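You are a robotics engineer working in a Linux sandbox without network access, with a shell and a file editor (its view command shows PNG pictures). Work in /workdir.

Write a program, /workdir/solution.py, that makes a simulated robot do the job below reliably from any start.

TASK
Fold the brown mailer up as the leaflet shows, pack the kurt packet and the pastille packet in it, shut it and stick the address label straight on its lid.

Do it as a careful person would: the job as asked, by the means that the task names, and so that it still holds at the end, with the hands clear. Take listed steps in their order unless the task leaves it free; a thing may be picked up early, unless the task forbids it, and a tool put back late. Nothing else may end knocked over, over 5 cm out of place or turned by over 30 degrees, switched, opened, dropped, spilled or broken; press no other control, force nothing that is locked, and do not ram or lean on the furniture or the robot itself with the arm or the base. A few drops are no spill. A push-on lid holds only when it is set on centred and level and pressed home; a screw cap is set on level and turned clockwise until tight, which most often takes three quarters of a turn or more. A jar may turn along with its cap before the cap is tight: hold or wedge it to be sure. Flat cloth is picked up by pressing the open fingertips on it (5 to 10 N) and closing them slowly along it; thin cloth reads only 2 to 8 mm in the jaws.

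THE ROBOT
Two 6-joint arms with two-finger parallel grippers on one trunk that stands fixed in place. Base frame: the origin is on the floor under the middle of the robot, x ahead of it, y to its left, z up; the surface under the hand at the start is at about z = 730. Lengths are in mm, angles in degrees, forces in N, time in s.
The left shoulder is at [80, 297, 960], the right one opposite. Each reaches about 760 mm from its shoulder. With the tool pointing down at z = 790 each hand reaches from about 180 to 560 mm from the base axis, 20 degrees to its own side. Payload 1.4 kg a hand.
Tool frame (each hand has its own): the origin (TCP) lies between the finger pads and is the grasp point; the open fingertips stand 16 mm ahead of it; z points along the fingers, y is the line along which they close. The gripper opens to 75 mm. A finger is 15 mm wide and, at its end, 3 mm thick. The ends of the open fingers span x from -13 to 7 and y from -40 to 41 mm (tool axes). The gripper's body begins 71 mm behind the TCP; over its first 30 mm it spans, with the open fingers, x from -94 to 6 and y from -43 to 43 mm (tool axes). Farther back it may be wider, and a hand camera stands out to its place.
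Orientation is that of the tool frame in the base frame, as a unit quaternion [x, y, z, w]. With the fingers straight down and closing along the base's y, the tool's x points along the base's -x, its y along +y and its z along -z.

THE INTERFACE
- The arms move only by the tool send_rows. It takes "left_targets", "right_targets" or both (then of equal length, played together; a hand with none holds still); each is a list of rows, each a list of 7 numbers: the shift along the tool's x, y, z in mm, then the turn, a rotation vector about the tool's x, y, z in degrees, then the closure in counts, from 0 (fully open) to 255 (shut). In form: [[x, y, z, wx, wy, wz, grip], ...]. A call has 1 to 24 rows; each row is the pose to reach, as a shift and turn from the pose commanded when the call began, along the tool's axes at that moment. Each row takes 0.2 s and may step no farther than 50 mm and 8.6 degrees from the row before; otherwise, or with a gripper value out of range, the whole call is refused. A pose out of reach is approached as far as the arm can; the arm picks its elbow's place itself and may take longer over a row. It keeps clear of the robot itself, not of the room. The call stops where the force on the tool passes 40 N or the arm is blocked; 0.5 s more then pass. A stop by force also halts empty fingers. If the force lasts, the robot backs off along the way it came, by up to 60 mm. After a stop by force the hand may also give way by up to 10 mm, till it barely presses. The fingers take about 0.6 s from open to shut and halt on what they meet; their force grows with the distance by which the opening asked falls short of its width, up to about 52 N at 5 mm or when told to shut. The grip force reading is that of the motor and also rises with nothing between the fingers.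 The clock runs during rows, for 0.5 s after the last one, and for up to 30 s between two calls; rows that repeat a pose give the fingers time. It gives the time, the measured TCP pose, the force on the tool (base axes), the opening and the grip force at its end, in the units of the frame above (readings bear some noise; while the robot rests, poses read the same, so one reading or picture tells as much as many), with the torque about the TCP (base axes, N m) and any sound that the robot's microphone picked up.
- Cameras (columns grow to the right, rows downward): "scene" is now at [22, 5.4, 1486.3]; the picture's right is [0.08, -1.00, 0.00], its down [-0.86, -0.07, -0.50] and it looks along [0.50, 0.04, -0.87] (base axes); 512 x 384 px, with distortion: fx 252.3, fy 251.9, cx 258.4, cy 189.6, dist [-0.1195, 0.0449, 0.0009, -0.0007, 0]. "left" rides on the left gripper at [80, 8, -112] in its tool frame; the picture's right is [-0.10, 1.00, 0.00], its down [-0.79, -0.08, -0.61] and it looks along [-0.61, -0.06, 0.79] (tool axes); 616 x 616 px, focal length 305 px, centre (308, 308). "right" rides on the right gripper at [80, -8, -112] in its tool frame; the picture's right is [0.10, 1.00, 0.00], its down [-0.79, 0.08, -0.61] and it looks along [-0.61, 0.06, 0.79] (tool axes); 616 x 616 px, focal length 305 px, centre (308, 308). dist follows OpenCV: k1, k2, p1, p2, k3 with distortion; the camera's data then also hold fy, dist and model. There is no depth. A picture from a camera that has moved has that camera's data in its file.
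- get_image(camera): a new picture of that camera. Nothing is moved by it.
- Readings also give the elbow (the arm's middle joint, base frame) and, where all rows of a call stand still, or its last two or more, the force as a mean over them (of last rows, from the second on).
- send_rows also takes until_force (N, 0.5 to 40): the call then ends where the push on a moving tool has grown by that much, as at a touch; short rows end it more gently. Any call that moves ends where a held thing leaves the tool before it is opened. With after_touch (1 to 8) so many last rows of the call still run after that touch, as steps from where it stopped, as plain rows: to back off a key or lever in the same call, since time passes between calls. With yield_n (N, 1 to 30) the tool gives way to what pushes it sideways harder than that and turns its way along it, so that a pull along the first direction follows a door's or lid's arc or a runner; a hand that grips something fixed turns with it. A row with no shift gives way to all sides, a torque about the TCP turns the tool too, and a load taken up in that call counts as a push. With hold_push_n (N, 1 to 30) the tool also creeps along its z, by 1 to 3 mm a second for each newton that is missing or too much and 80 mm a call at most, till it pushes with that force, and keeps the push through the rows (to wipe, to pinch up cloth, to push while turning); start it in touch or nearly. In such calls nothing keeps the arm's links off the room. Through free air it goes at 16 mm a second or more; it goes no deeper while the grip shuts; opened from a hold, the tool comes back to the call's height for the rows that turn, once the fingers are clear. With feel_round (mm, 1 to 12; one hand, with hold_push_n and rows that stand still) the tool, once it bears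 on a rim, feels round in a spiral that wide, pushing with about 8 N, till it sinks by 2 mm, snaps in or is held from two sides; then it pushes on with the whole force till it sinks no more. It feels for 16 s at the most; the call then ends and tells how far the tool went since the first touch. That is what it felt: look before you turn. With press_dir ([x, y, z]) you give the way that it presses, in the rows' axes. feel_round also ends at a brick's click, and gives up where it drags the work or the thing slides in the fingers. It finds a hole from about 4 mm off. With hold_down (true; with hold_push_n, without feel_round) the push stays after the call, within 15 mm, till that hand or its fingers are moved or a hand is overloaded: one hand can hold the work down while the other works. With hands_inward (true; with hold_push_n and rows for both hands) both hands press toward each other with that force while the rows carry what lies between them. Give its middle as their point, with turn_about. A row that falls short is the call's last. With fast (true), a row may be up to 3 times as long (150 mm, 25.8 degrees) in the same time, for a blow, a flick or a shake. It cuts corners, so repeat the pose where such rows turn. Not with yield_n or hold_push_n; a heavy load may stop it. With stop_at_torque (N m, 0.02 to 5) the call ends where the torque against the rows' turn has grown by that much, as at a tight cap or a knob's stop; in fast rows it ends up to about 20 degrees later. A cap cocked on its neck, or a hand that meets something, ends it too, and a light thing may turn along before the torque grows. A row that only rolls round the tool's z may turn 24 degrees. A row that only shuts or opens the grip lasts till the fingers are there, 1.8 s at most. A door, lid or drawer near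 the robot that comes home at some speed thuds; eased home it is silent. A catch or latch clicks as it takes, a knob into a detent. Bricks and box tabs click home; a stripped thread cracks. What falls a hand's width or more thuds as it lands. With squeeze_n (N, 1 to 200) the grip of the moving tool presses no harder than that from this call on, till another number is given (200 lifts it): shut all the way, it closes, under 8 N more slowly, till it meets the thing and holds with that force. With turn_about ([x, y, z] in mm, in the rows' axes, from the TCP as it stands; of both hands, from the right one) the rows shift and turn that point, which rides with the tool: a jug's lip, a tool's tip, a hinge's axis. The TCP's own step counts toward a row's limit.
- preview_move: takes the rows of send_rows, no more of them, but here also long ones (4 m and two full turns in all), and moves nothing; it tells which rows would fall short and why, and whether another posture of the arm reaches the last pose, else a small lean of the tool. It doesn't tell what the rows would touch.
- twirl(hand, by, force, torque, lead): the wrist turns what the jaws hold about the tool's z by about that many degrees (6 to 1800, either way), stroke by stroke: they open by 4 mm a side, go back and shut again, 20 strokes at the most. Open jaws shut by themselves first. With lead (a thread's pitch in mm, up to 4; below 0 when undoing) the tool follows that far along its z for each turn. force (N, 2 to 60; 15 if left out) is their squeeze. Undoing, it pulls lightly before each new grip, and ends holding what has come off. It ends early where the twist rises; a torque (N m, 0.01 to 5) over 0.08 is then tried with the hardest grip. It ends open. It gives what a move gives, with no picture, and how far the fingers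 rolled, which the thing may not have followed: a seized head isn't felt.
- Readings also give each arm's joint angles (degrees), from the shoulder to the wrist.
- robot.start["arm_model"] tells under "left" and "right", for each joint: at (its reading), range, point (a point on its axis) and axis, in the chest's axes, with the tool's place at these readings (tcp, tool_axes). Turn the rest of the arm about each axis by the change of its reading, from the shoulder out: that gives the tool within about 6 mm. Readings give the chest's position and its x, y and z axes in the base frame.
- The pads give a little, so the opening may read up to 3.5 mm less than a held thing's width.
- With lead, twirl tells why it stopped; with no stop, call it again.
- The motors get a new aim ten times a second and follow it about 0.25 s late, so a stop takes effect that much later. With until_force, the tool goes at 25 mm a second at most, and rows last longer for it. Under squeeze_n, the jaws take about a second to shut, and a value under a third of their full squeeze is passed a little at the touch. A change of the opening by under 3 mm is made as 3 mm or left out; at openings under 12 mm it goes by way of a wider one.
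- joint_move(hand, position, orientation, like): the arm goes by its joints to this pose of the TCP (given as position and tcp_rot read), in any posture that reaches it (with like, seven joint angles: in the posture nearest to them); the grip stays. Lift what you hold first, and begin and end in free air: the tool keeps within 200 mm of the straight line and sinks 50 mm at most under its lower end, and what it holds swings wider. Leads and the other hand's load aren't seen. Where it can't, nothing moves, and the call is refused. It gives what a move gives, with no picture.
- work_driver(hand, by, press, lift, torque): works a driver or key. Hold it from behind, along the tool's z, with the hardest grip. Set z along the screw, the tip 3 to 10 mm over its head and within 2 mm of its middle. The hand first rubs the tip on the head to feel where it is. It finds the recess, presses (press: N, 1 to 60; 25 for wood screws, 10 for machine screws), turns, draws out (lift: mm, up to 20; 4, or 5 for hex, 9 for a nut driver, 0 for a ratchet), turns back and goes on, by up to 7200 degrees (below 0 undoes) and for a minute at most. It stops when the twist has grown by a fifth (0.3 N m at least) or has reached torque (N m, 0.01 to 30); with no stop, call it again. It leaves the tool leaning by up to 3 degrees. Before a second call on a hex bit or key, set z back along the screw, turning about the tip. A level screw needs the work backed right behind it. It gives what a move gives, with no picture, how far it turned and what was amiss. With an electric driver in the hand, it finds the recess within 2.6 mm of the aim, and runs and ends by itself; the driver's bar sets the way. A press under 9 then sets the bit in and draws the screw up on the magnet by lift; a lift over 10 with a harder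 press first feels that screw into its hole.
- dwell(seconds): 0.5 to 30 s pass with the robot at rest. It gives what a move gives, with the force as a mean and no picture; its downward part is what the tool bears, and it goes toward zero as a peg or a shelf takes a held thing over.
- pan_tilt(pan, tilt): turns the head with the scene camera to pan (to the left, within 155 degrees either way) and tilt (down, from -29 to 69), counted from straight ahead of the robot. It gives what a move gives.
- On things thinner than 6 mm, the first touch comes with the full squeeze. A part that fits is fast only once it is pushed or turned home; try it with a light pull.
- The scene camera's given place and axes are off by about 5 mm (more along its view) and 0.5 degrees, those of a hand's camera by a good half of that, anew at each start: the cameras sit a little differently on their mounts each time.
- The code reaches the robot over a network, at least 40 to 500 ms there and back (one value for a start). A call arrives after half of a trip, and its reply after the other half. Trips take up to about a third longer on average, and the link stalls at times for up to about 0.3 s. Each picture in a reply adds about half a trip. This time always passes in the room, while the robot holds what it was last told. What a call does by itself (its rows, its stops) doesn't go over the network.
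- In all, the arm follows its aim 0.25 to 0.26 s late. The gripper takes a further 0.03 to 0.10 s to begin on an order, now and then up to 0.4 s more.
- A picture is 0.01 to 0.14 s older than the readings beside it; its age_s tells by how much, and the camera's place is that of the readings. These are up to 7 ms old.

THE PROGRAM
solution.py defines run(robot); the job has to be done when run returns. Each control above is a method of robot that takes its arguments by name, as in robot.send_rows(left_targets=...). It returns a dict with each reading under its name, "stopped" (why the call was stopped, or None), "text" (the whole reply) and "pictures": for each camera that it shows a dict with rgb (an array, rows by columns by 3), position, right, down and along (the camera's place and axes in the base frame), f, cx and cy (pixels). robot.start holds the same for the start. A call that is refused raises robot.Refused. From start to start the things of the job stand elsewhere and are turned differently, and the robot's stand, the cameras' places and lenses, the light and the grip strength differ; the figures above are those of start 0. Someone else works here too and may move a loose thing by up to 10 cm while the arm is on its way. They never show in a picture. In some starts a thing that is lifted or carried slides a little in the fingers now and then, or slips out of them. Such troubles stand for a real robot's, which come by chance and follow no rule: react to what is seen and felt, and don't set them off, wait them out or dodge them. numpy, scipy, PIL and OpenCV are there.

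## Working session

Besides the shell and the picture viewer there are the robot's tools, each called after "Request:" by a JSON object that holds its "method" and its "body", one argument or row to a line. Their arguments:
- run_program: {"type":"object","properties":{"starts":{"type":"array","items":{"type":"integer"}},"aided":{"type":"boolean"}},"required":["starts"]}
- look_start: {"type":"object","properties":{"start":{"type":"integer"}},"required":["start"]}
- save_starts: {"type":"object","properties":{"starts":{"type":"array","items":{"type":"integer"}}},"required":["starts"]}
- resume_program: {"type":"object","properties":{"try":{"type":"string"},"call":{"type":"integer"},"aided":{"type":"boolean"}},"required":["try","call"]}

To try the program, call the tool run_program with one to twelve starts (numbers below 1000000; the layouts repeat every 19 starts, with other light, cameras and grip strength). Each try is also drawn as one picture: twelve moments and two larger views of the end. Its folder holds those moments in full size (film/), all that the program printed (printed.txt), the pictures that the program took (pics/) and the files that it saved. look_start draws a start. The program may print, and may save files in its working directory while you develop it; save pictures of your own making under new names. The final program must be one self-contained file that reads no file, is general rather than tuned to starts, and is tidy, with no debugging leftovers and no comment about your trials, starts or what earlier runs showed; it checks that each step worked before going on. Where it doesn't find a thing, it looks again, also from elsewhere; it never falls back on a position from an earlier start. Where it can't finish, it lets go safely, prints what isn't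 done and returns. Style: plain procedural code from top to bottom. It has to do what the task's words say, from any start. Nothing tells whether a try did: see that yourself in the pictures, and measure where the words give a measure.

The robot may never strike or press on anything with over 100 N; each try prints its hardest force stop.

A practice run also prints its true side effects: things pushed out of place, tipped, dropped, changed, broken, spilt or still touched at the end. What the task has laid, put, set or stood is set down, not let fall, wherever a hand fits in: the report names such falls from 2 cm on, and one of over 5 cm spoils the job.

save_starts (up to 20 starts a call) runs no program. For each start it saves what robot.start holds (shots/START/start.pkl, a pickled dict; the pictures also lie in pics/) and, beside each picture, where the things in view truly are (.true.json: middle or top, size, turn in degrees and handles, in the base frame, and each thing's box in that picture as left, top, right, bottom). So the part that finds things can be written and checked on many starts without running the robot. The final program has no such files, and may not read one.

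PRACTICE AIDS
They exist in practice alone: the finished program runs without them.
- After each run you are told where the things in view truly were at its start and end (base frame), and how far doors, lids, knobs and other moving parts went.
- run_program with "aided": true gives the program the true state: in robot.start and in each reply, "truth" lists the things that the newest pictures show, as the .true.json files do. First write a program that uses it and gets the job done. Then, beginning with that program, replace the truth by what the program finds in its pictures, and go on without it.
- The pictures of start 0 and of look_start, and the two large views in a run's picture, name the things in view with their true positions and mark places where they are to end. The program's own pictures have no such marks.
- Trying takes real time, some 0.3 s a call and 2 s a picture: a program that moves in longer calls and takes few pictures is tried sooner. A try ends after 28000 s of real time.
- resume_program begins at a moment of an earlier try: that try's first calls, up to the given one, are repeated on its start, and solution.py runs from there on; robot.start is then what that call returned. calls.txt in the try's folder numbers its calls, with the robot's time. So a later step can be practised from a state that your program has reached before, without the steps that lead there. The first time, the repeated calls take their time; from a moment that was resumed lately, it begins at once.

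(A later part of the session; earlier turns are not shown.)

Request:
{"method": "run_program", "body": {
  "starts": [402,404,405,408,410,315,403,316,333,284,326,308],
  "aided": true
}}

```text
start 402: the program ran to its end; ended at 435 s after 236 calls; force stops 0; side effects: none; picture: runs/079_start402/film.png
truly, at the start (base frame, mm): brown mailer middle [503.0, -78.0, 731.0], turned 48.0 degrees; kurt packet middle [394.0, 370.0, 740.0], turned 1.0 degrees; brown mailer inside top [500.0, -76.0, 733.0], turned 48.0 degrees; pastille packet middle [515.0, 479.0, 739.0], turned -69.0 degrees; address label middle [405.0, -359.0, 805.0], turned -104.0 degrees; brown mailer tuck flap middle [297.0, 111.0, 731.0], turned to -0.0 degrees (shut 90.0, open 0.0); brown mailer lid middle [364.0, 50.0, 731.0], turned to -0.0 degrees (shut 90.0, open 0.0); brown mailer right lid wing middle [437.0, 132.0, 731.0], turned to 0.0 degrees (shut 90.0, open 0.0); brown mailer left lid wing middle [288.0, -31.0, 731.0], turned to 0.0 degrees (shut 90.0, open 0.0); brown mailer left back ear middle [350.0, -106.0, 731.0], turned to 0.0 degrees (shut 90.0, open 0.0); brown mailer back wall middle [433.0, -14.0, 731.0], turned to -0.0 degrees (shut 90.0, open 0.0); brown mailer left inner wall middle [369.0, -225.0, 731.0], turned to 0.0 degrees (shut 90.0, open 0.0); brown mailer left wall top middle [392.0, -200.0, 731.0], turned to 0.0 degrees (shut 90.0, open 0.0); brown mailer left outer wall middle [416.0, -174.0, 731.0], turned to 0.0 degrees (shut 90.0, open 0.0); brown mailer right back ear middle [517.0, 77.0, 731.0], turned to 0.0 degrees (shut 90.0, open 0.0); brown mailer left front ear middle [489.0, -233.0, 731.0], turned to -0.0 degrees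 (shut 90.0, open 0.0)
truly, at the end (base frame, mm): brown mailer middle [408.0, -125.0, 731.0], turned -47.0 degrees; kurt packet middle [386.0, 417.0, 740.0], turned -6.0 degrees; brown mailer inside top [411.0, -122.0, 733.0], turned -47.0 degrees; pastille packet middle [515.0, 479.0, 739.0], turned -69.0 degrees; address label middle [405.0, -359.0, 805.0], turned -104.0 degrees; label feeder middle [437.0, -367.0, 767.0], turned -104.0 degrees; brown mailer right front ear middle [439.0, -230.0, 771.0], turned to 84.7 degrees (shut 90.0, open 0.0); brown mailer front wall middle [353.0, -177.0, 760.0], turned to 66.7 degrees (shut 90.0, open 0.0)
truly, parts that move: brown mailer tuck flap turns from 90 (shut) to 0 (open) degrees: -0 at the start, -0.8 to 6.5 on the way, -0.7 at the end; brown mailer lid turns from 90 (shut) to 0 (open) degrees: -0 at the start, -0 to 25.9 on the way, 2.9 at the end; brown mailer right lid wing turns from 90 (shut) to 0 (open) degrees: 0 at the start, 0 to 0.3 on the way, 0.3 at the end; brown mailer left lid wing turns from 90 (shut) to 0 (open) degrees: 0 at the start, -1 to 2.4 on the way, 1.4 at the end; brown mailer left back ear turns from 90 (shut) to 0 (open) degrees: 0 at the start, 0 to 89.3 on the way, 85.5 at the end; brown mailer back wall turns from 90 (shut) to 0 (open) degrees: -0 at the start, -0.1 to 92.1 on the way, 46.9 at the end; brown mailer left inner wall turns from 90 (shut) to 0 (open) degrees: 0 at the start, -12.9 to 10.5 on the way, 7.2 at the end; brown mailer left wall top turns from 90 (shut) to 0 (open) degrees: 0 at the start, -11.3 to 14.2 on the way, 14.2 at the end

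start 404: the program ran to its end; ended at 405 s after 202 calls; force stops 0; side effects: kp box right back ear is still touched; kp box left side is still touched; kp box left inner is still touched; kp box right front ear is still touched; kp box left roll is still touched; picture: runs/079_start404/film.png
truly, at the start (base frame, mm): brown mailer middle [429.0, 91.0, 731.0], turned -55.0 degrees; kurt packet middle [376.0, 366.0, 740.0], turned 24.0 degrees; brown mailer inside top [432.0, 94.0, 733.0], turned -55.0 degrees; pastille packet middle [571.0, 498.0, 739.0], turned 169.0 degrees; address label middle [495.0, -280.0, 805.0], turned -128.0 degrees; brown mailer front wall middle [351.0, 36.0, 731.0], turned to 0.0 degrees (shut 90.0, open 0.0); brown mailer left inner wall middle [314.0, 254.0, 731.0], turned to 0.0 degrees (shut 90.0, open 0.0); brown mailer left wall top middle [334.0, 226.0, 731.0], turned to 0.0 degrees (shut 90.0, open 0.0); brown mailer right front ear middle [423.0, -64.0, 731.0], turned to -0.0 degrees (shut 90.0, open 0.0); brown mailer left outer wall middle [354.0, 198.0, 731.0], turned to 0.0 degrees (shut 90.0, open 0.0); brown mailer left front ear middle [280.0, 138.0, 731.0], turned to -0.0 degrees (shut 90.0, open 0.0); brown mailer left back ear middle [435.0, 247.0, 731.0], turned to 0.0 degrees (shut 90.0, open 0.0); brown mailer right outer wall middle [503.0, -15.0, 731.0], turned to 0.0 degrees (shut 90.0, open 0.0); brown mailer right wall top middle [524.0, -44.0, 731.0], turned to 0.0 degrees (shut 90.0, open 0.0); brown mailer left lid wing middle [521.0, 291.0, 731.0], turned to 0.0 degrees (shut 90.0, open 0.0); brown mailer back wall middle [507.0, 146.0, 731.0], turned to -0.0 degrees (shut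 90.0, open 0.0)
truly, at the end (base frame, mm): brown mailer middle [449.0, 2.0, 732.0], turned -93.0 degrees; brown mailer inside top [453.0, 2.0, 733.0], turned -93.0 degrees; pastille packet middle [571.0, 498.0, 739.0], turned 169.0 degrees; address label middle [495.0, -280.0, 805.0], turned -128.0 degrees; brown mailer left outer wall middle [454.0, 100.0, 763.0], turned to 90.2 degrees (shut 90.0, open 0.0); brown mailer left inner wall middle [454.0, 94.0, 766.0], turned to 111.0 degrees (shut 90.0, open 0.0); brown mailer left front ear middle [417.0, 99.0, 763.0], turned to 89.7 degrees (shut 90.0, open 0.0); brown mailer right back ear middle [481.0, -94.0, 764.0], turned to 92.2 degrees (shut 90.0, open 0.0); brown mailer left back ear middle [492.0, 95.0, 764.0], turned to 89.7 degrees (shut 90.0, open 0.0); brown mailer left wall top middle [454.0, 97.0, 796.0], turned to 69.1 degrees (shut 90.0, open 0.0); brown mailer right front ear middle [407.0, -92.0, 763.0], turned to 87.0 degrees (shut 90.0, open 0.0); brown mailer right outer wall middle [442.0, -122.0, 749.0], turned to 34.3 degrees (shut 90.0, open 0.0); brown mailer right wall top middle [440.0, -151.0, 769.0], turned to 0.3 degrees (shut 90.0, open 0.0); brown mailer right inner wall middle [439.0, -179.0, 789.0], turned to 0.5 degrees (shut 90.0, open 0.0); brown mailer right lid wing middle [511.0, -112.0, 858.0], turned to 0.3 degrees (shut 90.0, open 0.0); brown mailer back wall middle [515.0, -2.0, 763.0], turned to 86.4 degrees (shut 90.0, open 0.0)
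truly, parts that move: brown mailer front wall turns from 90 (shut) to 0 (open) degrees: 0 at the start, 0 to 93.4 on the way, 92.1 at the end; brown mailer left inner wall turns from 90 (shut) to 0 (open) degrees: 0 at the start, 0 to 111 on the way, 111 at the end; brown mailer left wall top turns from 90 (shut) to 0 (open) degrees: 0 at the start, 0 to 71.7 on the way, 69.1 at the end; brown mailer right front ear turns from 90 (shut) to 0 (open) degrees: -0 at the start, -1.3 to 89.9 on the way, 87 at the end; brown mailer left outer wall turns from 90 (shut) to 0 (open) degrees: 0 at the start, -0.6 to 90.4 on the way, 90.2 at the end; brown mailer left front ear turns from 90 (shut) to 0 (open) degrees: -0 at the start, -1.3 to 90 on the way, 89.7 at the end; brown mailer left back ear turns from 90 (shut) to 0 (open) degrees: 0 at the start, 0 to 90 on the way, 89.7 at the end; brown mailer right outer wall turns from 90 (shut) to 0 (open) degrees: 0 at the start, -0.1 to 41.2 on the way, 34.3 at the end

start 405: the program ran to its end; ended at 524 s after 249 calls; force stops 0; side effects: none; picture: runs/079_start405/film.png
truly, at the start (base frame, mm): brown mailer middle [487.0, -114.0, 731.0], turned -131.0 degrees; kurt packet middle [380.0, 340.0, 740.0], turned 95.0 degrees; brown mailer inside top [490.0, -116.0, 733.0], turned -131.0 degrees; pastille packet middle [507.0, 196.0, 739.0], turned 40.0 degrees; address label middle [553.0, -481.0, 805.0], turned -81.0 degrees; brown mailer right wall top middle [380.0, -238.0, 731.0], turned to 0.0 degrees (shut 90.0, open 0.0); brown mailer right inner wall middle [357.0, -264.0, 731.0], turned to 0.0 degrees (shut 90.0, open 0.0); brown mailer right outer wall middle [402.0, -212.0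, 731.0], turned to 0.0 degrees (shut 90.0, open 0.0); brown mailer right front ear middle [335.0, -146.0, 731.0], turned to -0.0 degrees (shut 90.0, open 0.0); brown mailer right back ear middle [478.0, -269.0, 731.0], turned to 0.0 degrees (shut 90.0, open 0.0); brown mailer front wall middle [415.0, -51.0, 731.0], turned to 0.0 degrees (shut 90.0, open 0.0); brown mailer back wall middle [560.0, -176.0, 731.0], turned to -0.0 degrees (shut 90.0, open 0.0); brown mailer right lid wing middle [559.0, -322.0, 731.0], turned to 0.0 degrees (shut 90.0, open 0.0); brown mailer lid middle [631.0, -238.0, 731.0], turned to -0.0 degrees (shut 90.0, open 0.0); label feeder middle [585.0, -476.0, 767.0], turned -81.0 degrees; brown mailer left front ear middle [497.0, 41.0, 731.0], turned to -0.0 degrees (shut 90.0, open 0.0)
truly, at the end (base frame, mm): brown mailer middle [431.0, -66.0, 731.0], turned -81.0 degrees; kurt packet middle [345.0, 391.0, 740.0], turned 118.0 degrees; brown mailer inside top [435.0, -65.0, 733.0], turned -81.0 degrees; pastille packet middle [539.0, 353.0, 739.0], turned 73.0 degrees; address label middle [553.0, -481.0, 805.0], turned -81.0 degrees; brown mailer right inner wall middle [461.0, -244.0, 789.0], turned to 0.5 degrees (shut 90.0, open 0.0)
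truly, parts that move: brown mailer right wall top turns from 90 (shut) to 0 (open) degrees: 0 at the start, 0 to 1.3 on the way, 0.4 at the end; brown mailer right inner wall turns from 90 (shut) to 0 (open) degrees: 0 at the start, 0 to 1.3 on the way, 0.5 at the end; brown mailer right outer wall turns from 90 (shut) to 0 (open) degrees: 0 at the start, -0.2 to 41.2 on the way, 34.7 at the end; brown mailer right front ear turns from 90 (shut) to 0 (open) degrees: -0 at the start, -1.4 to 103.4 on the way, 85.3 at the end; brown mailer right back ear turns from 90 (shut) to 0 (open) degrees: 0 at the start, 0 to 125.3 on the way, 103.2 at the end; brown mailer front wall turns from 90 (shut) to 0 (open) degrees: 0 at the start, 0 to 93.6 on the way, 66.7 at the end; brown mailer back wall turns from 90 (shut) to 0 (open) degrees: -0 at the start, -0 to 92.1 on the way, 89.1 at the end; brown mailer right lid wing turns from 90 (shut) to 0 (open) degrees: 0 at the start, 0 to 0.2 on the way, 0.2 at the end

start 408: the program ran to its end; ended at 373 s after 209 calls; force stops 0; side effects: kp box right front ear is still touched; kp box right back ear is still touched; kp box left side is still touched; kp box left inner is still touched; kp box left roll is still touched; picture: runs/079_start408/film.png
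truly, at the start (base frame, mm): brown mailer middle [459.0, -32.0, 731.0], turned 139.0 degrees; kurt packet middle [446.0, 298.0, 740.0], turned -68.0 degrees; brown mailer inside top [456.0, -35.0, 733.0], turned 139.0 degrees; pastille packet middle [685.0, 240.0, 739.0], turned 7.0 degrees; address label middle [534.0, -424.0, 805.0], turned -60.0 degrees; brown mailer right front ear middle [428.0, 120.0, 731.0], turned to -0.0 degrees (shut 90.0, open 0.0); brown mailer right inner wall middle [309.0, 99.0, 731.0], turned to 0.0 degrees (shut 90.0, open 0.0); brown mailer right wall top middle [335.0, 76.0, 731.0], turned to 0.0 degrees (shut 90.0, open 0.0); brown mailer right outer wall middle [361.0, 53.0, 731.0], turned to 0.0 degrees (shut 90.0, open 0.0); brown mailer right back ear middle [304.0, -22.0, 731.0], turned to 0.0 degrees (shut 90.0, open 0.0); brown mailer front wall middle [521.0, 40.0, 731.0], turned to 0.0 degrees (shut 90.0, open 0.0); brown mailer lid middle [334.0, -175.0, 731.0], turned to -0.0 degrees (shut 90.0, open 0.0); brown mailer right lid wing middle [250.0, -103.0, 731.0], turned to 0.0 degrees (shut 90.0, open 0.0); brown mailer back wall middle [396.0, -104.0, 731.0], turned to -0.0 degrees (shut 90.0, open 0.0); brown mailer tuck flap middle [275.0, -243.0, 731.0], turned to -0.0 degrees (shut 90.0, open 0.0); brown mailer left lid wing middle [417.0, -249.0, 731.0], turned to 0.0 degrees (shut 90.0, open 0.0)
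truly, at the end (base frame, mm): brown mailer middle [445.0, -36.0, 732.0], turned -92.0 degrees; brown mailer inside top [449.0, -36.0, 734.0], turned -92.0 degrees; pastille packet middle [685.0, 240.0, 739.0], turned 7.0 degrees; address label middle [534.0, -424.0, 805.0], turned -60.0 degrees; brown mailer left outer wall middle [447.0, 63.0, 764.0], turned to 89.9 degrees (shut 90.0, open 0.0); brown mailer left inner wall middle [447.0, 56.0, 765.0], turned to 100.7 degrees (shut 90.0, open 0.0); brown mailer left front ear middle [411.0, 61.0, 763.0], turned to 89.6 degrees (shut 90.0, open 0.0); brown mailer left back ear middle [483.0, 59.0, 763.0], turned to 89.6 degrees (shut 90.0, open 0.0); brown mailer right back ear middle [478.0, -131.0, 764.0], turned to 91.2 degrees (shut 90.0, open 0.0); brown mailer right front ear middle [406.0, -131.0, 763.0], turned to 86.6 degrees (shut 90.0, open 0.0); brown mailer left wall top middle [447.0, 59.0, 796.0], turned to 79.7 degrees (shut 90.0, open 0.0); brown mailer right outer wall middle [441.0, -160.0, 751.0], turned to 35.7 degrees (shut 90.0, open 0.0); brown mailer right wall top middle [440.0, -188.0, 771.0], turned to 0.4 degrees (shut 90.0, open 0.0); brown mailer right inner wall middle [439.0, -215.0, 791.0], turned to 0.5 degrees (shut 90.0, open 0.0); brown mailer right lid wing middle [505.0, -148.0, 859.0], turned to 1.1 degrees (shut 90.0, open 0.0); brown mailer back wall middle [509.0, -37.0, 764.0], turned to 88.3 degrees (shut 90.0, open 0.0)
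truly, parts that move: brown mailer right front ear turns from 90 (shut) to 0 (open) degrees: -0 at the start, -1 to 89.1 on the way, 86.6 at the end; brown mailer right inner wall turns from 90 (shut) to 0 (open) degrees: 0 at the start, 0 to 1.3 on the way, 0.5 at the end; brown mailer right wall top turns from 90 (shut) to 0 (open) degrees: 0 at the start, 0 to 1.3 on the way, 0.4 at the end; brown mailer right outer wall turns from 90 (shut) to 0 (open) degrees: 0 at the start, -0.1 to 41.2 on the way, 35.7 at the end; brown mailer right back ear turns from 90 (shut) to 0 (open) degrees: 0 at the start, 0 to 92 on the way, 91.2 at the end; brown mailer front wall turns from 90 (shut) to 0 (open) degrees: 0 at the start, 0 to 93 on the way, 92.1 at the end; brown mailer lid turns from 90 (shut) to 0 (open) degrees: -0 at the start, -0 to 24.7 on the way, 3.8 at the end; brown mailer right lid wing turns from 90 (shut) to 0 (open) degrees: 0 at the start, 0 to 1.2 on the way, 1.1 at the end

start 410: the program ran to its end; ended at 428 s after 233 calls; force stops 0; side effects: none; picture: runs/079_start410/film.png
truly, at the start (base frame, mm): brown mailer middle [418.0, -147.0, 731.0], turned -11.0 degrees; kurt packet middle [328.0, 293.0, 740.0], turned -153.0 degrees; brown mailer inside top [419.0, -143.0, 733.0], turned -11.0 degrees; pastille packet middle [469.0, 277.0, 739.0], turned 4.0 degrees; address label middle [314.0, -393.0, 805.0], turned -55.0 degrees; brown mailer front wall middle [401.0, -240.0, 731.0], turned to 0.0 degrees (shut 90.0, open 0.0); brown mailer left front ear middle [279.0, -216.0, 731.0], turned to -0.0 degrees (shut 90.0, open 0.0); brown mailer left outer wall middle [291.0, -122.0, 731.0], turned to 0.0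 degrees (shut 90.0, open 0.0); brown mailer left lid wing middle [345.0, 61.0, 731.0], turned to 0.0 degrees (shut 90.0, open 0.0); brown mailer tuck flap middle [470.0, 128.0, 731.0], turned to -0.0 degrees (shut 90.0, open 0.0); brown mailer left wall top middle [256.0, -116.0, 731.0], turned to 0.0 degrees (shut 90.0, open 0.0); brown mailer lid middle [454.0, 40.0, 731.0], turned to -0.0 degrees (shut 90.0, open 0.0); label feeder middle [341.0, -375.0, 767.0], turned -55.0 degrees; brown mailer left inner wall middle [223.0, -110.0, 731.0], turned to 0.0 degrees (shut 90.0, open 0.0); brown mailer left back ear middle [314.0, -31.0, 731.0], turned to 0.0 degrees (shut 90.0, open 0.0); brown mailer back wall middle [436.0, -53.0, 731.0], turned to -0.0 degrees (shut 90.0, open 0.0)
truly, at the end (base frame, mm): brown mailer middle [451.0, -34.0, 731.0], turned -97.0 degrees; kurt packet middle [337.0, 416.0, 740.0], turned -125.0 degrees; brown mailer inside top [455.0, -34.0, 733.0], turned -97.0 degrees; pastille packet middle [526.0, 374.0, 739.0], turned 30.0 degrees; address label middle [314.0, -393.0, 805.0], turned -55.0 degrees; brown mailer left inner wall middle [466.0, 91.0, 814.0], turned to 48.8 degrees (shut 90.0, open 0.0); brown mailer left wall top middle [467.0, 105.0, 784.0], turned to 19.2 degrees (shut 90.0, open 0.0); brown mailer right front ear middle [389.0, -130.0, 770.0], turned to 74.1 degrees (shut 90.0, open 0.0); brown mailer left front ear middle [414.0, 68.0, 770.0], turned to 86.0 degrees (shut 90.0, open 0.0); brown mailer right inner wall middle [430.0, -214.0, 789.0], turned to 0.5 degrees (shut 90.0, open 0.0); brown mailer right wall top middle [433.0, -186.0, 769.0], turned to 0.4 degrees (shut 90.0, open 0.0); brown mailer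 left outer wall middle [465.0, 84.0, 756.0], turned to 50.8 degrees (shut 90.0, open 0.0); brown mailer right outer wall middle [436.0, -157.0, 749.0], turned to 34.5 degrees (shut 90.0, open 0.0); brown mailer right back ear middle [504.0, -139.0, 773.0], turned to 82.7 degrees (shut 90.0, open 0.0); brown mailer left back ear middle [527.0, 55.0, 773.0], turned to 85.7 degrees (shut 90.0, open 0.0); brown mailer front wall middle [376.0, -25.0, 760.0], turned to 67.9 degrees (shut 90.0, open 0.0)
truly, parts that move: brown mailer front wall turns from 90 (shut) to 0 (open) degrees: 0 at the start, 0 to 95.5 on the way, 67.9 at the end; brown mailer left front ear turns from 90 (shut) to 0 (open) degrees: -0 at the start, -1.2 to 97.2 on the way, 86 at the end; brown mailer left outer wall turns from 90 (shut) to 0 (open) degrees: 0 at the start, -0.1 to 90.4 on the way, 50.8 at the end; brown mailer left lid wing turns from 90 (shut) to 0 (open) degrees: 0 at the start, -0.3 to 1.5 on the way, -0.3 at the end; brown mailer tuck flap turns from 90 (shut) to 0 (open) degrees: -0 at the start, -0.7 to 6.4 on the way, -0.6 at the end; brown mailer left wall top turns from 90 (shut) to 0 (open) degrees: 0 at the start, -8.5 to 42.3 on the way, 19.2 at the end; brown mailer lid turns from 90 (shut) to 0 (open) degrees: -0 at the start, -0 to 23.8 on the way, 5.2 at the end; brown mailer left inner wall turns from 90 (shut) to 0 (open) degrees: 0 at the start, -9.4 to 80.5 on the way, 48.8 at the end

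start 315: the program ran to its end; ended at 485 s after 239 calls; force stops 0; side effects: none; picture: runs/079_start315/film.png
truly, at the start (base frame, mm): brown mailer middle [418.0, -147.0, 731.0], turned -11.0 degrees; kurt packet middle [328.0, 293.0, 740.0], turned -153.0 degrees; brown mailer inside top [419.0, -143.0, 733.0], turned -11.0 degrees; pastille packet middle [469.0, 277.0, 739.0], turned 4.0 degrees; address label middle [314.0, -393.0, 805.0], turned -55.0 degrees; brown mailer left lid wing middle [345.0, 61.0, 731.0], turned to 0.0 degrees (shut 90.0, open 0.0); brown mailer tuck flap middle [470.0, 128.0, 731.0], turned to -0.0 degrees (shut 90.0, open 0.0); brown mailer lid middle [454.0, 40.0, 731.0], turned to -0.0 degrees (shut 90.0, open 0.0); brown mailer left outer wall middle [291.0, -122.0, 731.0], turned to 0.0 degrees (shut 90.0, open 0.0); brown mailer left wall top middle [256.0, -116.0, 731.0], turned to 0.0 degrees (shut 90.0, open 0.0); brown mailer left front ear middle [279.0, -216.0, 731.0], turned to -0.0 degrees (shut 90.0, open 0.0); brown mailer left inner wall middle [223.0, -110.0, 731.0], turned to 0.0 degrees (shut 90.0, open 0.0); brown mailer left back ear middle [314.0, -31.0, 731.0], turned to 0.0 degrees (shut 90.0, open 0.0); brown mailer back wall middle [436.0, -53.0, 731.0], turned to -0.0 degrees (shut 90.0, open 0.0); brown mailer front wall middle [401.0, -240.0, 731.0], turned to 0.0 degrees (shut 90.0, open 0.0); brown mailer right lid wing middle [562.0, 20.0, 731.0], turned to 0.0 degrees (shut 90.0, open 0.0)
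truly, at the end (base frame, mm): brown mailer middle [432.0, -49.0, 731.0], turned -89.0 degrees; kurt packet middle [334.0, 410.0, 740.0], turned -123.0 degrees; brown mailer inside top [436.0, -49.0, 733.0], turned -89.0 degrees; address label middle [314.0, -393.0, 805.0], turned -55.0 degrees; brown mailer left inner wall middle [430.0, 76.0, 814.0], turned to 48.5 degrees (shut 90.0, open 0.0); brown mailer right front ear middle [386.0, -147.0, 770.0], turned to 86.3 degrees (shut 90.0, open 0.0); brown mailer left back ear middle [495.0, 49.0, 773.0], turned to 85.7 degrees (shut 90.0, open 0.0); brown mailer left outer wall middle [430.0, 69.0, 756.0], turned to 50.7 degrees (shut 90.0, open 0.0); brown mailer right wall top middle [436.0, -203.0, 769.0], turned to 0.4 degrees (shut 90.0, open 0.0); brown mailer right inner wall middle [437.0, -230.0, 789.0], turned to 0.5 degrees (shut 90.0, open 0.0); brown mailer left front ear middle [381.0, 46.0, 770.0], turned to 86.1 degrees (shut 90.0, open 0.0); brown mailer right outer wall middle [435.0, -174.0, 749.0], turned to 34.6 degrees (shut 90.0, open 0.0); brown mailer right back ear middle [499.0, -145.0, 773.0], turned to 85.3 degrees (shut 90.0, open 0.0); brown mailer left lid wing middle [581.0, 64.0, 823.0], turned to 1.3 degrees (shut 90.0, open 0.0); brown mailer front wall middle [357.0, -51.0, 760.0], turned to 67.9 degrees (shut 90.0, open 0.0); brown mailer right lid wing middle [587.0, -157.0, 823.0], turned to 0.1 degrees (shut 90.0, open 0.0)
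truly, parts that move: brown mailer left lid wing turns from 90 (shut) to 0 (open) degrees: 0 at the start, -0.4 to 1.6 on the way, 1.3 at the end; brown mailer tuck flap turns from 90 (shut) to 0 (open) degrees: -0 at the start, -0.7 to 6.4 on the way, -0.6 at the end; brown mailer lid turns from 90 (shut) to 0 (open) degrees: -0 at the start, -0 to 27 on the way, 1.2 at the end; brown mailer left outer wall turns from 90 (shut) to 0 (open) degrees: 0 at the start, -1 to 90.5 on the way, 50.7 at the end; brown mailer left wall top turns from 90 (shut) to 0 (open) degrees: 0 at the start, -9.2 to 42.8 on the way, 19.1 at the end; brown mailer left front ear turns from 90 (shut) to 0 (open) degrees: -0 at the start, -1.2 to 97.3 on the way, 86.1 at the end; brown mailer left inner wall turns from 90 (shut) to 0 (open) degrees: 0 at the start, -10.1 to 78.4 on the way, 48.5 at the end; brown mailer left back ear turns from 90 (shut) to 0 (open) degrees: 0 at the start, 0 to 93.9 on the way, 85.7 at the end

start 403: the program ran to its end; ended at 382 s after 205 calls; force stops 0; side effects: kp box right back ear is still touched; kp box left side is still touched; kp box left inner is still touched; kp box right front ear is still touched; kp box left roll is still touched; picture: runs/079_start403/film.png
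truly, at the start (base frame, mm): brown mailer middle [339.0, 92.0, 731.0], turned -81.0 degrees; kurt packet middle [417.0, 338.0, 740.0], turned -174.0 degrees; brown mailer inside top [343.0, 93.0, 733.0], turned -81.0 degrees; pastille packet middle [569.0, 345.0, 739.0], turned -27.0 degrees; address label middle [384.0, -403.0, 805.0], turned -77.0 degrees; brown mailer right front ear middle [265.0, -44.0, 731.0], turned to -0.0 degrees (shut 90.0, open 0.0); brown mailer right outer wall middle [359.0, -36.0, 731.0], turned to 0.0 degrees (shut 90.0, open 0.0); brown mailer right wall top middle [365.0, -70.0, 731.0], turned to 0.0 degrees (shut 90.0, open 0.0); brown mailer right inner wall middle [370.0, -104.0, 731.0], turned to 0.0 degrees (shut 90.0, open 0.0); brown mailer front wall middle [245.0, 78.0, 731.0], turned to 0.0 degrees (shut 90.0, open 0.0); brown mailer right back ear middle [451.0, -15.0, 731.0], turned to 0.0 degrees (shut 90.0, open 0.0); brown mailer back wall middle [433.0, 107.0, 731.0], turned to -0.0 degrees (shut 90.0, open 0.0); brown mailer left front ear middle [227.0, 200.0, 731.0], turned to -0.0 degrees (shut 90.0, open 0.0); brown mailer left inner wall middle [308.0, 289.0, 731.0], turned to 0.0 degrees (shut 90.0, open 0.0); brown mailer left outer wall middle [319.0, 221.0, 731.0], turned to 0.0 degrees (shut 90.0, open 0.0); brown mailer right lid wing middle [545.0, 13.0, 731.0], turned to 0.0 degrees (shut 90.0, open 0.0)
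truly, at the end (base frame, mm): brown mailer middle [444.0, -28.0, 732.0], turned -93.0 degrees; brown mailer inside top [448.0, -29.0, 733.0], turned -93.0 degrees; pastille packet middle [553.0, 376.0, 739.0], turned -49.0 degrees; brown mailer left outer wall middle [448.0, 70.0, 763.0], turned to 90.3 degrees (shut 90.0, open 0.0); brown mailer left inner wall middle [448.0, 63.0, 766.0], turned to 110.2 degrees (shut 90.0, open 0.0); brown mailer left front ear middle [412.0, 68.0, 762.0], turned to 89.9 degrees (shut 90.0, open 0.0); brown mailer left back ear middle [484.0, 65.0, 762.0], turned to 89.8 degrees (shut 90.0, open 0.0); brown mailer right back ear middle [475.0, -124.0, 762.0], turned to 91.1 degrees (shut 90.0, open 0.0); brown mailer right front ear middle [403.0, -123.0, 762.0], turned to 87.1 degrees (shut 90.0, open 0.0); brown mailer left wall top middle [448.0, 66.0, 796.0], turned to 69.9 degrees (shut 90.0, open 0.0); brown mailer right outer wall middle [438.0, -152.0, 750.0], turned to 36.5 degrees (shut 90.0, open 0.0); brown mailer right wall top middle [437.0, -180.0, 771.0], turned to 0.5 degrees (shut 90.0, open 0.0); brown mailer right inner wall middle [435.0, -207.0, 792.0], turned to 0.6 degrees (shut 90.0, open 0.0); brown mailer right lid wing middle [506.0, -142.0, 858.0], turned to 0.3 degrees (shut 90.0, open 0.0); brown mailer front wall middle [379.0, -25.0, 763.0], turned to 88.5 degrees (shut 90.0, open 0.0); brown mailer back wall middle [508.0, -31.0, 763.0], turned to 89.2 degrees (shut 90.0, open 0.0)
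truly, parts that move: brown mailer right front ear turns from 90 (shut) to 0 (open) degrees: -0 at the start, -1 to 88.7 on the way, 87.1 at the end; brown mailer right outer wall turns from 90 (shut) to 0 (open) degrees: 0 at the start, -0.1 to 41.1 on the way, 36.5 at the end; brown mailer right wall top turns from 90 (shut) to 0 (open) degrees: 0 at the start, 0 to 1.3 on the way, 0.5 at the end; brown mailer right inner wall turns from 90 (shut) to 0 (open) degrees: 0 at the start, 0 to 1.4 on the way, 0.6 at the end; brown mailer front wall turns from 90 (shut) to 0 (open) degrees: 0 at the start, 0 to 93.2 on the way, 88.5 at the end; brown mailer right back ear turns from 90 (shut) to 0 (open) degrees: 0 at the start, 0 to 92 on the way, 91.1 at the end; brown mailer back wall turns from 90 (shut) to 0 (open) degrees: -0 at the start, -0 to 90.6 on the way, 89.2 at the end; brown mailer left front ear turns from 90 (shut) to 0 (open) degrees: -0 at the start, -1 to 90 on the way, 89.9 at the end

start 316: the program ran to its end; ended at 376 s after 201 calls; force stops 0; side effects: kp box right back ear is still touched; kp box left side is still touched; kp box left inner is still touched; kp box right front ear is still touched; kp box left roll is still touched; picture: runs/079_start316/film.png
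truly, at the start (base frame, mm): brown mailer middle [427.0, 150.0, 731.0], turned -168.0 degrees; kurt packet middle [365.0, 518.0, 740.0], turned 108.0 degrees; brown mailer inside top [428.0, 146.0, 733.0], turned -168.0 degrees; pastille packet middle [348.0, 385.0, 739.0], turned -83.0 degrees; address label middle [418.0, -325.0, 805.0], turned -64.0 degrees; brown mailer right back ear middle [326.0, 31.0, 731.0], turned to 0.0 degrees (shut 90.0, open 0.0); brown mailer right lid wing middle [360.0, -60.0, 731.0], turned to 0.0 degrees (shut 90.0, open 0.0); brown mailer right inner wall middle [233.0, 107.0, 731.0], turned to 0.0 degrees (shut 90.0, open 0.0); brown mailer right wall top middle [266.0, 115.0, 731.0], turned to 0.0 degrees (shut 90.0, open 0.0); brown mailer right outer wall middle [300.0, 122.0, 731.0], turned to 0.0 degrees (shut 90.0, open 0.0); brown mailer front wall middle [407.0, 243.0, 731.0], turned to 0.0 degrees (shut 90.0, open 0.0); brown mailer right front ear middle [286.0, 216.0, 731.0], turned to -0.0 degrees (shut 90.0, open 0.0); brown mailer back wall middle [448.0, 56.0, 731.0], turned to -0.0 degrees (shut 90.0, open 0.0); brown mailer lid middle [467.0, -36.0, 731.0], turned to -0.0 degrees (shut 90.0, open 0.0); brown mailer left front ear middle [528.0, 268.0, 731.0], turned to -0.0 degrees (shut 90.0, open 0.0); brown mailer tuck flap middle [487.0, -124.0, 731.0], turned to -0.0 degrees (shut 90.0, open 0.0)
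truly, at the end (base frame, mm): brown mailer middle [443.0, -4.0, 733.0], turned -93.0 degrees; kurt packet middle [365.0, 518.0, 740.0], turned 108.0 degrees; brown mailer inside top [447.0, -4.0, 734.0], turned -93.0 degrees; pastille packet middle [348.0, 385.0, 739.0], turned -83.0 degrees; brown mailer left outer wall middle [448.0, 94.0, 764.0], turned to 90.0 degrees (shut 90.0, open 0.0); brown mailer left inner wall middle [447.0, 88.0, 766.0], turned to 106.8 degrees (shut 90.0, open 0.0); brown mailer left front ear middle [411.0, 93.0, 763.0], turned to 89.6 degrees (shut 90.0, open 0.0); brown mailer right back ear middle [474.0, -100.0, 765.0], turned to 91.2 degrees (shut 90.0, open 0.0); brown mailer left back ear middle [484.0, 89.0, 765.0], turned to 89.6 degrees (shut 90.0, open 0.0); brown mailer right front ear middle [401.0, -98.0, 763.0], turned to 86.8 degrees (shut 90.0, open 0.0); brown mailer right outer wall middle [436.0, -128.0, 751.0], turned to 36.5 degrees (shut 90.0, open 0.0); brown mailer left wall top middle [447.0, 91.0, 797.0], turned to 73.4 degrees (shut 90.0, open 0.0); brown mailer right wall top middle [434.0, -156.0, 772.0], turned to 0.5 degrees (shut 90.0, open 0.0); brown mailer right inner wall middle [432.0, -183.0, 793.0], turned to 0.6 degrees (shut 90.0, open 0.0); brown mailer right lid wing middle [505.0, -118.0, 860.0], turned to 0.3 degrees (shut 90.0, open 0.0); brown mailer front wall middle [377.0, 0.0, 763.0], turned to 87.8 degrees (shut 90.0, open 0.0)
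truly, parts that move: brown mailer right back ear turns from 90 (shut) to 0 (open) degrees: 0 at the start, 0 to 91.9 on the way, 91.2 at the end; brown mailer right lid wing turns from 90 (shut) to 0 (open) degrees: 0 at the start, 0 to 0.4 on the way, 0.3 at the end; brown mailer right inner wall turns from 90 (shut) to 0 (open) degrees: 0 at the start, 0 to 1.4 on the way, 0.6 at the end; brown mailer right wall top turns from 90 (shut) to 0 (open) degrees: 0 at the start, -0.1 to 1.3 on the way, 0.5 at the end; brown mailer right outer wall turns from 90 (shut) to 0 (open) degrees: 0 at the start, -0.2 to 41.4 on the way, 36.5 at the end; brown mailer front wall turns from 90 (shut) to 0 (open) degrees: 0 at the start, 0 to 94.2 on the way, 87.8 at the end; brown mailer right front ear turns from 90 (shut) to 0 (open) degrees: -0 at the start, -1.4 to 89.5 on the way, 86.8 at the end; brown mailer back wall turns from 90 (shut) to 0 (open) degrees: -0 at the start, -0 to 89.2 on the way, 89.2 at the end

start 333: the program ran to its end; ended at 399 s after 208 calls; force stops 0; side effects: kp box right back ear is still touched; kp box left side is still touched; kp box left inner is still touched; kp box right front ear is still touched; kp box left roll is still touched; picture: runs/079_start333/film.png
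truly, at the start (base frame, mm): brown mailer middle [356.0, 103.0, 731.0], turned -91.0 degrees; kurt packet middle [402.0, 444.0, 740.0], turned -34.0 degrees; brown mailer inside top [360.0, 103.0, 733.0], turned -91.0 degrees; pastille packet middle [514.0, 293.0, 739.0], turned 78.0 degrees; address label middle [439.0, -247.0, 805.0], turned -73.0 degrees; brown mailer right front ear middle [259.0, -19.0, 731.0], turned to -0.0 degrees (shut 90.0, open 0.0); brown mailer left front ear middle [264.0, 228.0, 731.0], turned to -0.0 degrees (shut 90.0, open 0.0); brown mailer left outer wall middle [359.0, 233.0, 731.0], turned to 0.0 degrees (shut 90.0, open 0.0); brown mailer left wall top middle [359.0, 268.0, 731.0], turned to 0.0 degrees (shut 90.0, open 0.0); brown mailer left inner wall middle [360.0, 302.0, 731.0], turned to 0.0 degrees (shut 90.0, open 0.0); brown mailer right outer wall middle [353.0, -27.0, 731.0], turned to 0.0 degrees (shut 90.0, open 0.0); brown mailer right wall top middle [352.0, -62.0, 731.0], turned to 0.0 degrees (shut 90.0, open 0.0); brown mailer right inner wall middle [351.0, -96.0, 731.0], turned to 0.0 degrees (shut 90.0, open 0.0); brown mailer front wall middle [260.0, 105.0, 731.0], turned to 0.0 degrees (shut 90.0, open 0.0); brown mailer left back ear middle [453.0, 224.0, 731.0], turned to 0.0 degrees (shut 90.0, open 0.0); brown mailer right back ear middle [447.0, -23.0, 731.0], turned to 0.0 degrees (shut 90.0, open 0.0)
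truly, at the end (base frame, mm): brown mailer middle [453.0, 71.0, 732.0], turned -92.0 degrees; brown mailer inside top [457.0, 71.0, 733.0], turned -92.0 degrees; pastille packet middle [510.0, 497.0, 739.0], turned 90.0 degrees; address label middle [439.0, -247.0, 805.0], turned -73.0 degrees; brown mailer left outer wall middle [455.0, 169.0, 763.0], turned to 90.2 degrees (shut 90.0, open 0.0); brown mailer left inner wall middle [455.0, 163.0, 766.0], turned to 109.3 degrees (shut 90.0, open 0.0); brown mailer left front ear middle [421.0, 167.0, 761.0], turned to 89.8 degrees (shut 90.0, open 0.0); brown mailer right back ear middle [487.0, -24.0, 763.0], turned to 92.1 degrees (shut 90.0, open 0.0); brown mailer right front ear middle [415.0, -24.0, 761.0], turned to 86.9 degrees (shut 90.0, open 0.0); brown mailer left back ear middle [492.0, 165.0, 763.0], turned to 89.8 degrees (shut 90.0, open 0.0); brown mailer left wall top middle [455.0, 166.0, 796.0], turned to 70.9 degrees (shut 90.0, open 0.0); brown mailer right outer wall middle [449.0, -54.0, 749.0], turned to 33.8 degrees (shut 90.0, open 0.0); brown mailer right wall top middle [449.0, -83.0, 769.0], turned to 0.1 degrees (shut 90.0, open 0.0); brown mailer right inner wall middle [448.0, -111.0, 788.0], turned to 0.3 degrees (shut 90.0, open 0.0); brown mailer right lid wing middle [520.0, -41.0, 859.0], turned to 0.1 degrees (shut 90.0, open 0.0); brown mailer front wall middle [389.0, 73.0, 763.0], turned to 91.0 degrees (shut 90.0, open 0.0)
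truly, parts that move: brown mailer right front ear turns from 90 (shut) to 0 (open) degrees: -0 at the start, -1.3 to 89.7 on the way, 86.9 at the end; brown mailer left front ear turns from 90 (shut) to 0 (open) degrees: -0 at the start, -1.3 to 90 on the way, 89.8 at the end; brown mailer left outer wall turns from 90 (shut) to 0 (open) degrees: 0 at the start, -0.8 to 90.4 on the way, 90.2 at the end; brown mailer left wall top turns from 90 (shut) to 0 (open) degrees: 0 at the start, -0.1 to 71.8 on the way, 70.9 at the end; brown mailer left inner wall turns from 90 (shut) to 0 (open) degrees: 0 at the start, -0.1 to 109.3 on the way, 109.3 at the end; brown mailer right outer wall turns from 90 (shut) to 0 (open) degrees: 0 at the start, -0.1 to 41 on the way, 33.8 at the end; brown mailer right wall top turns from 90 (shut) to 0 (open) degrees: 0 at the start, 0 to 1.3 on the way, 0.1 at the end; brown mailer right inner wall turns from 90 (shut) to 0 (open) degrees: 0 at the start, 0 to 1.4 on the way, 0.3 at the end

start 284: the program ran to its end; ended at 560 s after 264 calls; force stops 1, the hardest at 40 N; side effects: none; picture: runs/079_start284/film.png
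truly, at the start (base frame, mm): brown mailer middle [443.0, 67.0, 731.0], turned -123.0 degrees; kurt packet middle [291.0, 396.0, 740.0], turned -94.0 degrees; brown mailer inside top [446.0, 65.0, 733.0], turned -123.0 degrees; pastille packet middle [337.0, 253.0, 739.0], turned 94.0 degrees; address label middle [480.0, -373.0, 805.0], turned -71.0 degrees; brown mailer right inner wall middle [333.0, -99.0, 731.0], turned to 0.0 degrees (shut 90.0, open 0.0); brown mailer right wall top middle [352.0, -71.0, 731.0], turned to 0.0 degrees (shut 90.0, open 0.0); brown mailer right outer wall middle [371.0, -42.0, 731.0], turned to 0.0 degrees (shut 90.0, open 0.0); brown mailer right front ear middle [296.0, 15.0, 731.0], turned to -0.0 degrees (shut 90.0, open 0.0); brown mailer right back ear middle [453.0, -88.0, 731.0], turned to 0.0 degrees (shut 90.0, open 0.0); brown mailer front wall middle [363.0, 119.0, 731.0], turned to 0.0 degrees (shut 90.0, open 0.0); brown mailer right lid wing middle [541.0, -130.0, 731.0], turned to 0.0 degrees (shut 90.0, open 0.0); brown mailer back wall middle [522.0, 14.0, 731.0], turned to -0.0 degrees (shut 90.0, open 0.0); brown mailer left front ear middle [432.0, 222.0, 731.0], turned to -0.0 degrees (shut 90.0, open 0.0); brown mailer lid middle [601.0, -37.0, 731.0], turned to -0.0 degrees (shut 90.0, open 0.0); brown mailer left outer wall middle [514.0, 175.0, 731.0], turned to 0.0 degrees (shut 90.0, open 0.0)
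truly, at the end (base frame, mm): brown mailer middle [446.0, -56.0, 731.0], turned -97.0 degrees; kurt packet middle [291.0, 396.0, 740.0], turned -94.0 degrees; brown mailer inside top [450.0, -56.0, 733.0], turned -97.0 degrees; pastille packet middle [429.0, 412.0, 739.0], turned 65.0 degrees; address label middle [480.0, -373.0, 805.0], turned -71.0 degrees; brown mailer left inner wall middle [463.0, 69.0, 814.0], turned to 48.4 degrees (shut 90.0, open 0.0); brown mailer right front ear middle [385.0, -147.0, 770.0], turned to 83.4 degrees (shut 90.0, open 0.0); brown mailer left front ear middle [410.0, 46.0, 771.0], turned to 86.4 degrees (shut 90.0, open 0.0); brown mailer left outer wall middle [462.0, 61.0, 756.0], turned to 51.0 degrees (shut 90.0, open 0.0); brown mailer right wall top middle [426.0, -209.0, 767.0], turned to 0.8 degrees (shut 90.0, open 0.0); brown mailer left back ear middle [522.0, 32.0, 773.0], turned to 85.9 degrees (shut 90.0, open 0.0); brown mailer right inner wall middle [423.0, -238.0, 786.0], turned to 0.9 degrees (shut 90.0, open 0.0); brown mailer right back ear middle [497.0, -160.0, 773.0], turned to 85.8 degrees (shut 90.0, open 0.0); brown mailer right outer wall middle [430.0, -180.0, 748.0], turned to 32.0 degrees (shut 90.0, open 0.0); brown mailer front wall middle [371.0, -46.0, 760.0], turned to 66.9 degrees (shut 90.0, open 0.0); brown mailer left lid wing middle [609.0, 34.0, 825.0], turned to -1.0 degrees (shut 90.0, open 0.0)
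truly, parts that move: brown mailer right inner wall turns from 90 (shut) to 0 (open) degrees: 0 at the start, 0 to 1.4 on the way, 0.9 at the end; brown mailer right wall top turns from 90 (shut) to 0 (open) degrees: 0 at the start, -0.1 to 1.3 on the way, 0.8 at the end; brown mailer right outer wall turns from 90 (shut) to 0 (open) degrees: 0 at the start, -0.2 to 40.9 on the way, 32 at the end; brown mailer right front ear turns from 90 (shut) to 0 (open) degrees: -0 at the start, -0.7 to 97 on the way, 83.4 at the end; brown mailer right back ear turns from 90 (shut) to 0 (open) degrees: 0 at the start, 0 to 110.9 on the way, 85.8 at the end; brown mailer front wall turns from 90 (shut) to 0 (open) degrees: 0 at the start, 0 to 93.6 on the way, 66.9 at the end; brown mailer right lid wing turns from 90 (shut) to 0 (open) degrees: 0 at the start, -0.2 to 0.2 on the way, 0.2 at the end; brown mailer back wall turns from 90 (shut) to 0 (open) degrees: -0 at the start, -0 to 92.1 on the way, 90.1 at the end

start 326: the program ran to its end; ended at 364 s after 193 calls; force stops 0; side effects: kp box right front ear is still touched; kp box right back ear is still touched; kp box left side is still touched; kp box left inner is still touched; kp box left roll is still touched; picture: runs/079_start326/film.png
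truly, at the start (base frame, mm): brown mailer middle [503.0, -78.0, 731.0], turned 48.0 degrees; kurt packet middle [394.0, 370.0, 740.0], turned 1.0 degrees; brown mailer inside top [500.0, -76.0, 733.0], turned 48.0 degrees; pastille packet middle [515.0, 479.0, 739.0], turned -69.0 degrees; address label middle [405.0, -359.0, 805.0], turned -104.0 degrees; brown mailer left back ear middle [350.0, -106.0, 731.0], turned to 0.0 degrees (shut 90.0, open 0.0); brown mailer left lid wing middle [288.0, -31.0, 731.0], turned to 0.0 degrees (shut 90.0, open 0.0); brown mailer right lid wing middle [437.0, 132.0, 731.0], turned to 0.0 degrees (shut 90.0, open 0.0); brown mailer left wall top middle [392.0, -200.0, 731.0], turned to 0.0 degrees (shut 90.0, open 0.0); brown mailer left outer wall middle [415.0, -174.0, 731.0], turned to 0.0 degrees (shut 90.0, open 0.0); brown mailer tuck flap middle [297.0, 110.0, 731.0], turned to -0.0 degrees (shut 90.0, open 0.0); brown mailer left inner wall middle [369.0, -225.0, 731.0], turned to 0.0 degrees (shut 90.0, open 0.0); brown mailer back wall middle [433.0, -14.0, 731.0], turned to -0.0 degrees (shut 90.0, open 0.0); brown mailer lid middle [364.0, 50.0, 731.0], turned to -0.0 degrees (shut 90.0, open 0.0); brown mailer right back ear middle [517.0, 76.0, 731.0], turned to 0.0 degrees (shut 90.0, open 0.0); brown mailer left front ear middle [489.0, -233.0, 731.0], turned to -0.0 degrees (shut 90.0, open 0.0)
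truly, at the end (base frame, mm): brown mailer middle [441.0, -35.0, 732.0], turned -93.0 degrees; brown mailer inside top [445.0, -35.0, 733.0], turned -93.0 degrees; brown mailer left outer wall middle [445.0, 63.0, 764.0], turned to 89.9 degrees (shut 90.0, open 0.0); brown mailer left inner wall middle [445.0, 57.0, 766.0], turned to 107.1 degrees (shut 90.0, open 0.0); brown mailer right back ear middle [473.0, -131.0, 763.0], turned to 90.7 degrees (shut 90.0, open 0.0); brown mailer left back ear middle [481.0, 58.0, 763.0], turned to 89.6 degrees (shut 90.0, open 0.0); brown mailer left front ear middle [407.0, 62.0, 764.0], turned to 89.6 degrees (shut 90.0, open 0.0); brown mailer right outer wall middle [435.0, -159.0, 751.0], turned to 36.5 degrees (shut 90.0, open 0.0); brown mailer left wall top middle [445.0, 60.0, 796.0], turned to 73.1 degrees (shut 90.0, open 0.0); brown mailer right front ear middle [398.0, -130.0, 764.0], turned to 86.4 degrees (shut 90.0, open 0.0); brown mailer right wall top middle [434.0, -187.0, 771.0], turned to 0.6 degrees (shut 90.0, open 0.0); brown mailer right inner wall middle [432.0, -214.0, 792.0], turned to 0.6 degrees (shut 90.0, open 0.0); brown mailer right lid wing middle [501.0, -149.0, 859.0], turned to 0.1 degrees (shut 90.0, open 0.0); brown mailer back wall middle [506.0, -38.0, 764.0], turned to 88.3 degrees (shut 90.0, open 0.0); brown mailer front wall middle [374.0, -32.0, 763.0], turned to 84.9 degrees (shut 90.0, open 0.0); brown mailer left lid wing middle [512.0, 72.0, 859.0], turned to -1.4 degrees (shut 90.0, open 0.0)
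truly, parts that move: brown mailer left back ear turns from 90 (shut) to 0 (open) degrees: 0 at the start, 0 to 90 on the way, 89.6 at the end; brown mailer left lid wing turns from 90 (shut) to 0 (open) degrees: 0 at the start, -1.8 to 0.2 on the way, -1.4 at the end; brown mailer right lid wing turns from 90 (shut) to 0 (open) degrees: 0 at the start, 0 to 0.2 on the way, 0.1 at the end; brown mailer left wall top turns from 90 (shut) to 0 (open) degrees: 0 at the start, -0.1 to 73.1 on the way, 73.1 at the end; brown mailer left outer wall turns from 90 (shut) to 0 (open) degrees: 0 at the start, -0.2 to 90.4 on the way, 89.9 at the end; brown mailer tuck flap turns from 90 (shut) to 0 (open) degrees: -0 at the start, -0.6 to 6.6 on the way, -0.6 at the end; brown mailer left inner wall turns from 90 (shut) to 0 (open) degrees: 0 at the start, -0.1 to 107.1 on the way, 107.1 at the end; brown mailer back wall turns from 90 (shut) to 0 (open) degrees: -0 at the start, -0 to 91 on the way, 88.3 at the end

start 308: the program ran to its end; ended at 403 s after 199 calls; force stops 0; side effects: kp box right back ear is still touched; kp box left side is still touched; kp box left inner is still touched; kp box right front ear is still touched; kp box left roll is still touched; picture: runs/079_start308/film.png
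truly, at the start (base frame, mm): brown mailer middle [339.0, 93.0, 731.0], turned -81.0 degrees; kurt packet middle [417.0, 338.0, 740.0], turned -174.0 degrees; brown mailer inside top [343.0, 93.0, 733.0], turned -81.0 degrees; pastille packet middle [569.0, 345.0, 739.0], turned -27.0 degrees; address label middle [384.0, -403.0, 805.0], turned -77.0 degrees; brown mailer right front ear middle [265.0, -44.0, 731.0], turned to -0.0 degrees (shut 90.0, open 0.0); brown mailer front wall middle [245.0, 78.0, 731.0], turned to 0.0 degrees (shut 90.0, open 0.0); brown mailer right outer wall middle [359.0, -36.0, 731.0], turned to 0.0 degrees (shut 90.0, open 0.0); brown mailer left wall top middle [313.0, 255.0, 731.0], turned to 0.0 degrees (shut 90.0, open 0.0); brown mailer left outer wall middle [319.0, 221.0, 731.0], turned to 0.0 degrees (shut 90.0, open 0.0); brown mailer right wall top middle [365.0, -70.0, 731.0], turned to 0.0 degrees (shut 90.0, open 0.0); brown mailer left inner wall middle [308.0, 289.0, 731.0], turned to 0.0 degrees (shut 90.0, open 0.0); brown mailer right inner wall middle [370.0, -104.0, 731.0], turned to 0.0 degrees (shut 90.0, open 0.0); brown mailer left front ear middle [227.0, 200.0, 731.0], turned to -0.0 degrees (shut 90.0, open 0.0); brown mailer left back ear middle [413.0, 229.0, 731.0], turned to 0.0 degrees (shut 90.0, open 0.0); brown mailer right back ear middle [451.0, -15.0, 731.0], turned to 0.0 degrees (shut 90.0, open 0.0)
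truly, at the end (base frame, mm): brown mailer middle [437.0, -32.0, 732.0], turned -92.0 degrees; brown mailer inside top [441.0, -33.0, 734.0], turned -92.0 degrees; pastille packet middle [569.0, 345.0, 739.0], turned -27.0 degrees; brown mailer left outer wall middle [440.0, 66.0, 764.0], turned to 90.0 degrees (shut 90.0, open 0.0); brown mailer left inner wall middle [440.0, 59.0, 766.0], turned to 106.4 degrees (shut 90.0, open 0.0); brown mailer left back ear middle [477.0, 61.0, 764.0], turned to 89.6 degrees (shut 90.0, open 0.0); brown mailer right back ear middle [471.0, -128.0, 764.0], turned to 91.3 degrees (shut 90.0, open 0.0); brown mailer left front ear middle [404.0, 64.0, 763.0], turned to 89.6 degrees (shut 90.0, open 0.0); brown mailer right outer wall middle [433.0, -156.0, 751.0], turned to 37.6 degrees (shut 90.0, open 0.0); brown mailer right front ear middle [398.0, -127.0, 763.0], turned to 87.5 degrees (shut 90.0, open 0.0); brown mailer left wall top middle [439.0, 62.0, 796.0], turned to 73.9 degrees (shut 90.0, open 0.0); brown mailer right wall top middle [432.0, -183.0, 773.0], turned to 0.7 degrees (shut 90.0, open 0.0); brown mailer right inner wall middle [431.0, -210.0, 794.0], turned to 0.8 degrees (shut 90.0, open 0.0); brown mailer right lid wing middle [504.0, -145.0, 859.0], turned to 0.3 degrees (shut 90.0, open 0.0); brown mailer back wall middle [502.0, -34.0, 764.0], turned to 87.1 degrees (shut 90.0, open 0.0); brown mailer front wall middle [372.0, -30.0, 763.0], turned to 88.5 degrees (shut 90.0, open 0.0)
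truly, parts that move: brown mailer right front ear turns from 90 (shut) to 0 (open) degrees: -0 at the start, -1.1 to 90.2 on the way, 87.5 at the end; brown mailer front wall turns from 90 (shut) to 0 (open) degrees: 0 at the start, 0 to 93.7 on the way, 88.5 at the end; brown mailer right outer wall turns from 90 (shut) to 0 (open) degrees: 0 at the start, -0.1 to 41.2 on the way, 37.6 at the end; brown mailer left wall top turns from 90 (shut) to 0 (open) degrees: 0 at the start, -0.1 to 73.9 on the way, 73.9 at the end; brown mailer left outer wall turns from 90 (shut) to 0 (open) degrees: 0 at the start, -0.5 to 90.4 on the way, 90 at the end; brown mailer right wall top turns from 90 (shut) to 0 (open) degrees: 0 at the start, 0 to 1.3 on the way, 0.7 at the end; brown mailer left inner wall turns from 90 (shut) to 0 (open) degrees: 0 at the start, 0 to 106.4 on the way, 106.4 at the end; brown mailer right inner wall turns from 90 (shut) to 0 (open) degrees: 0 at the start, 0 to 1.4 on the way, 0.8 at the end
```

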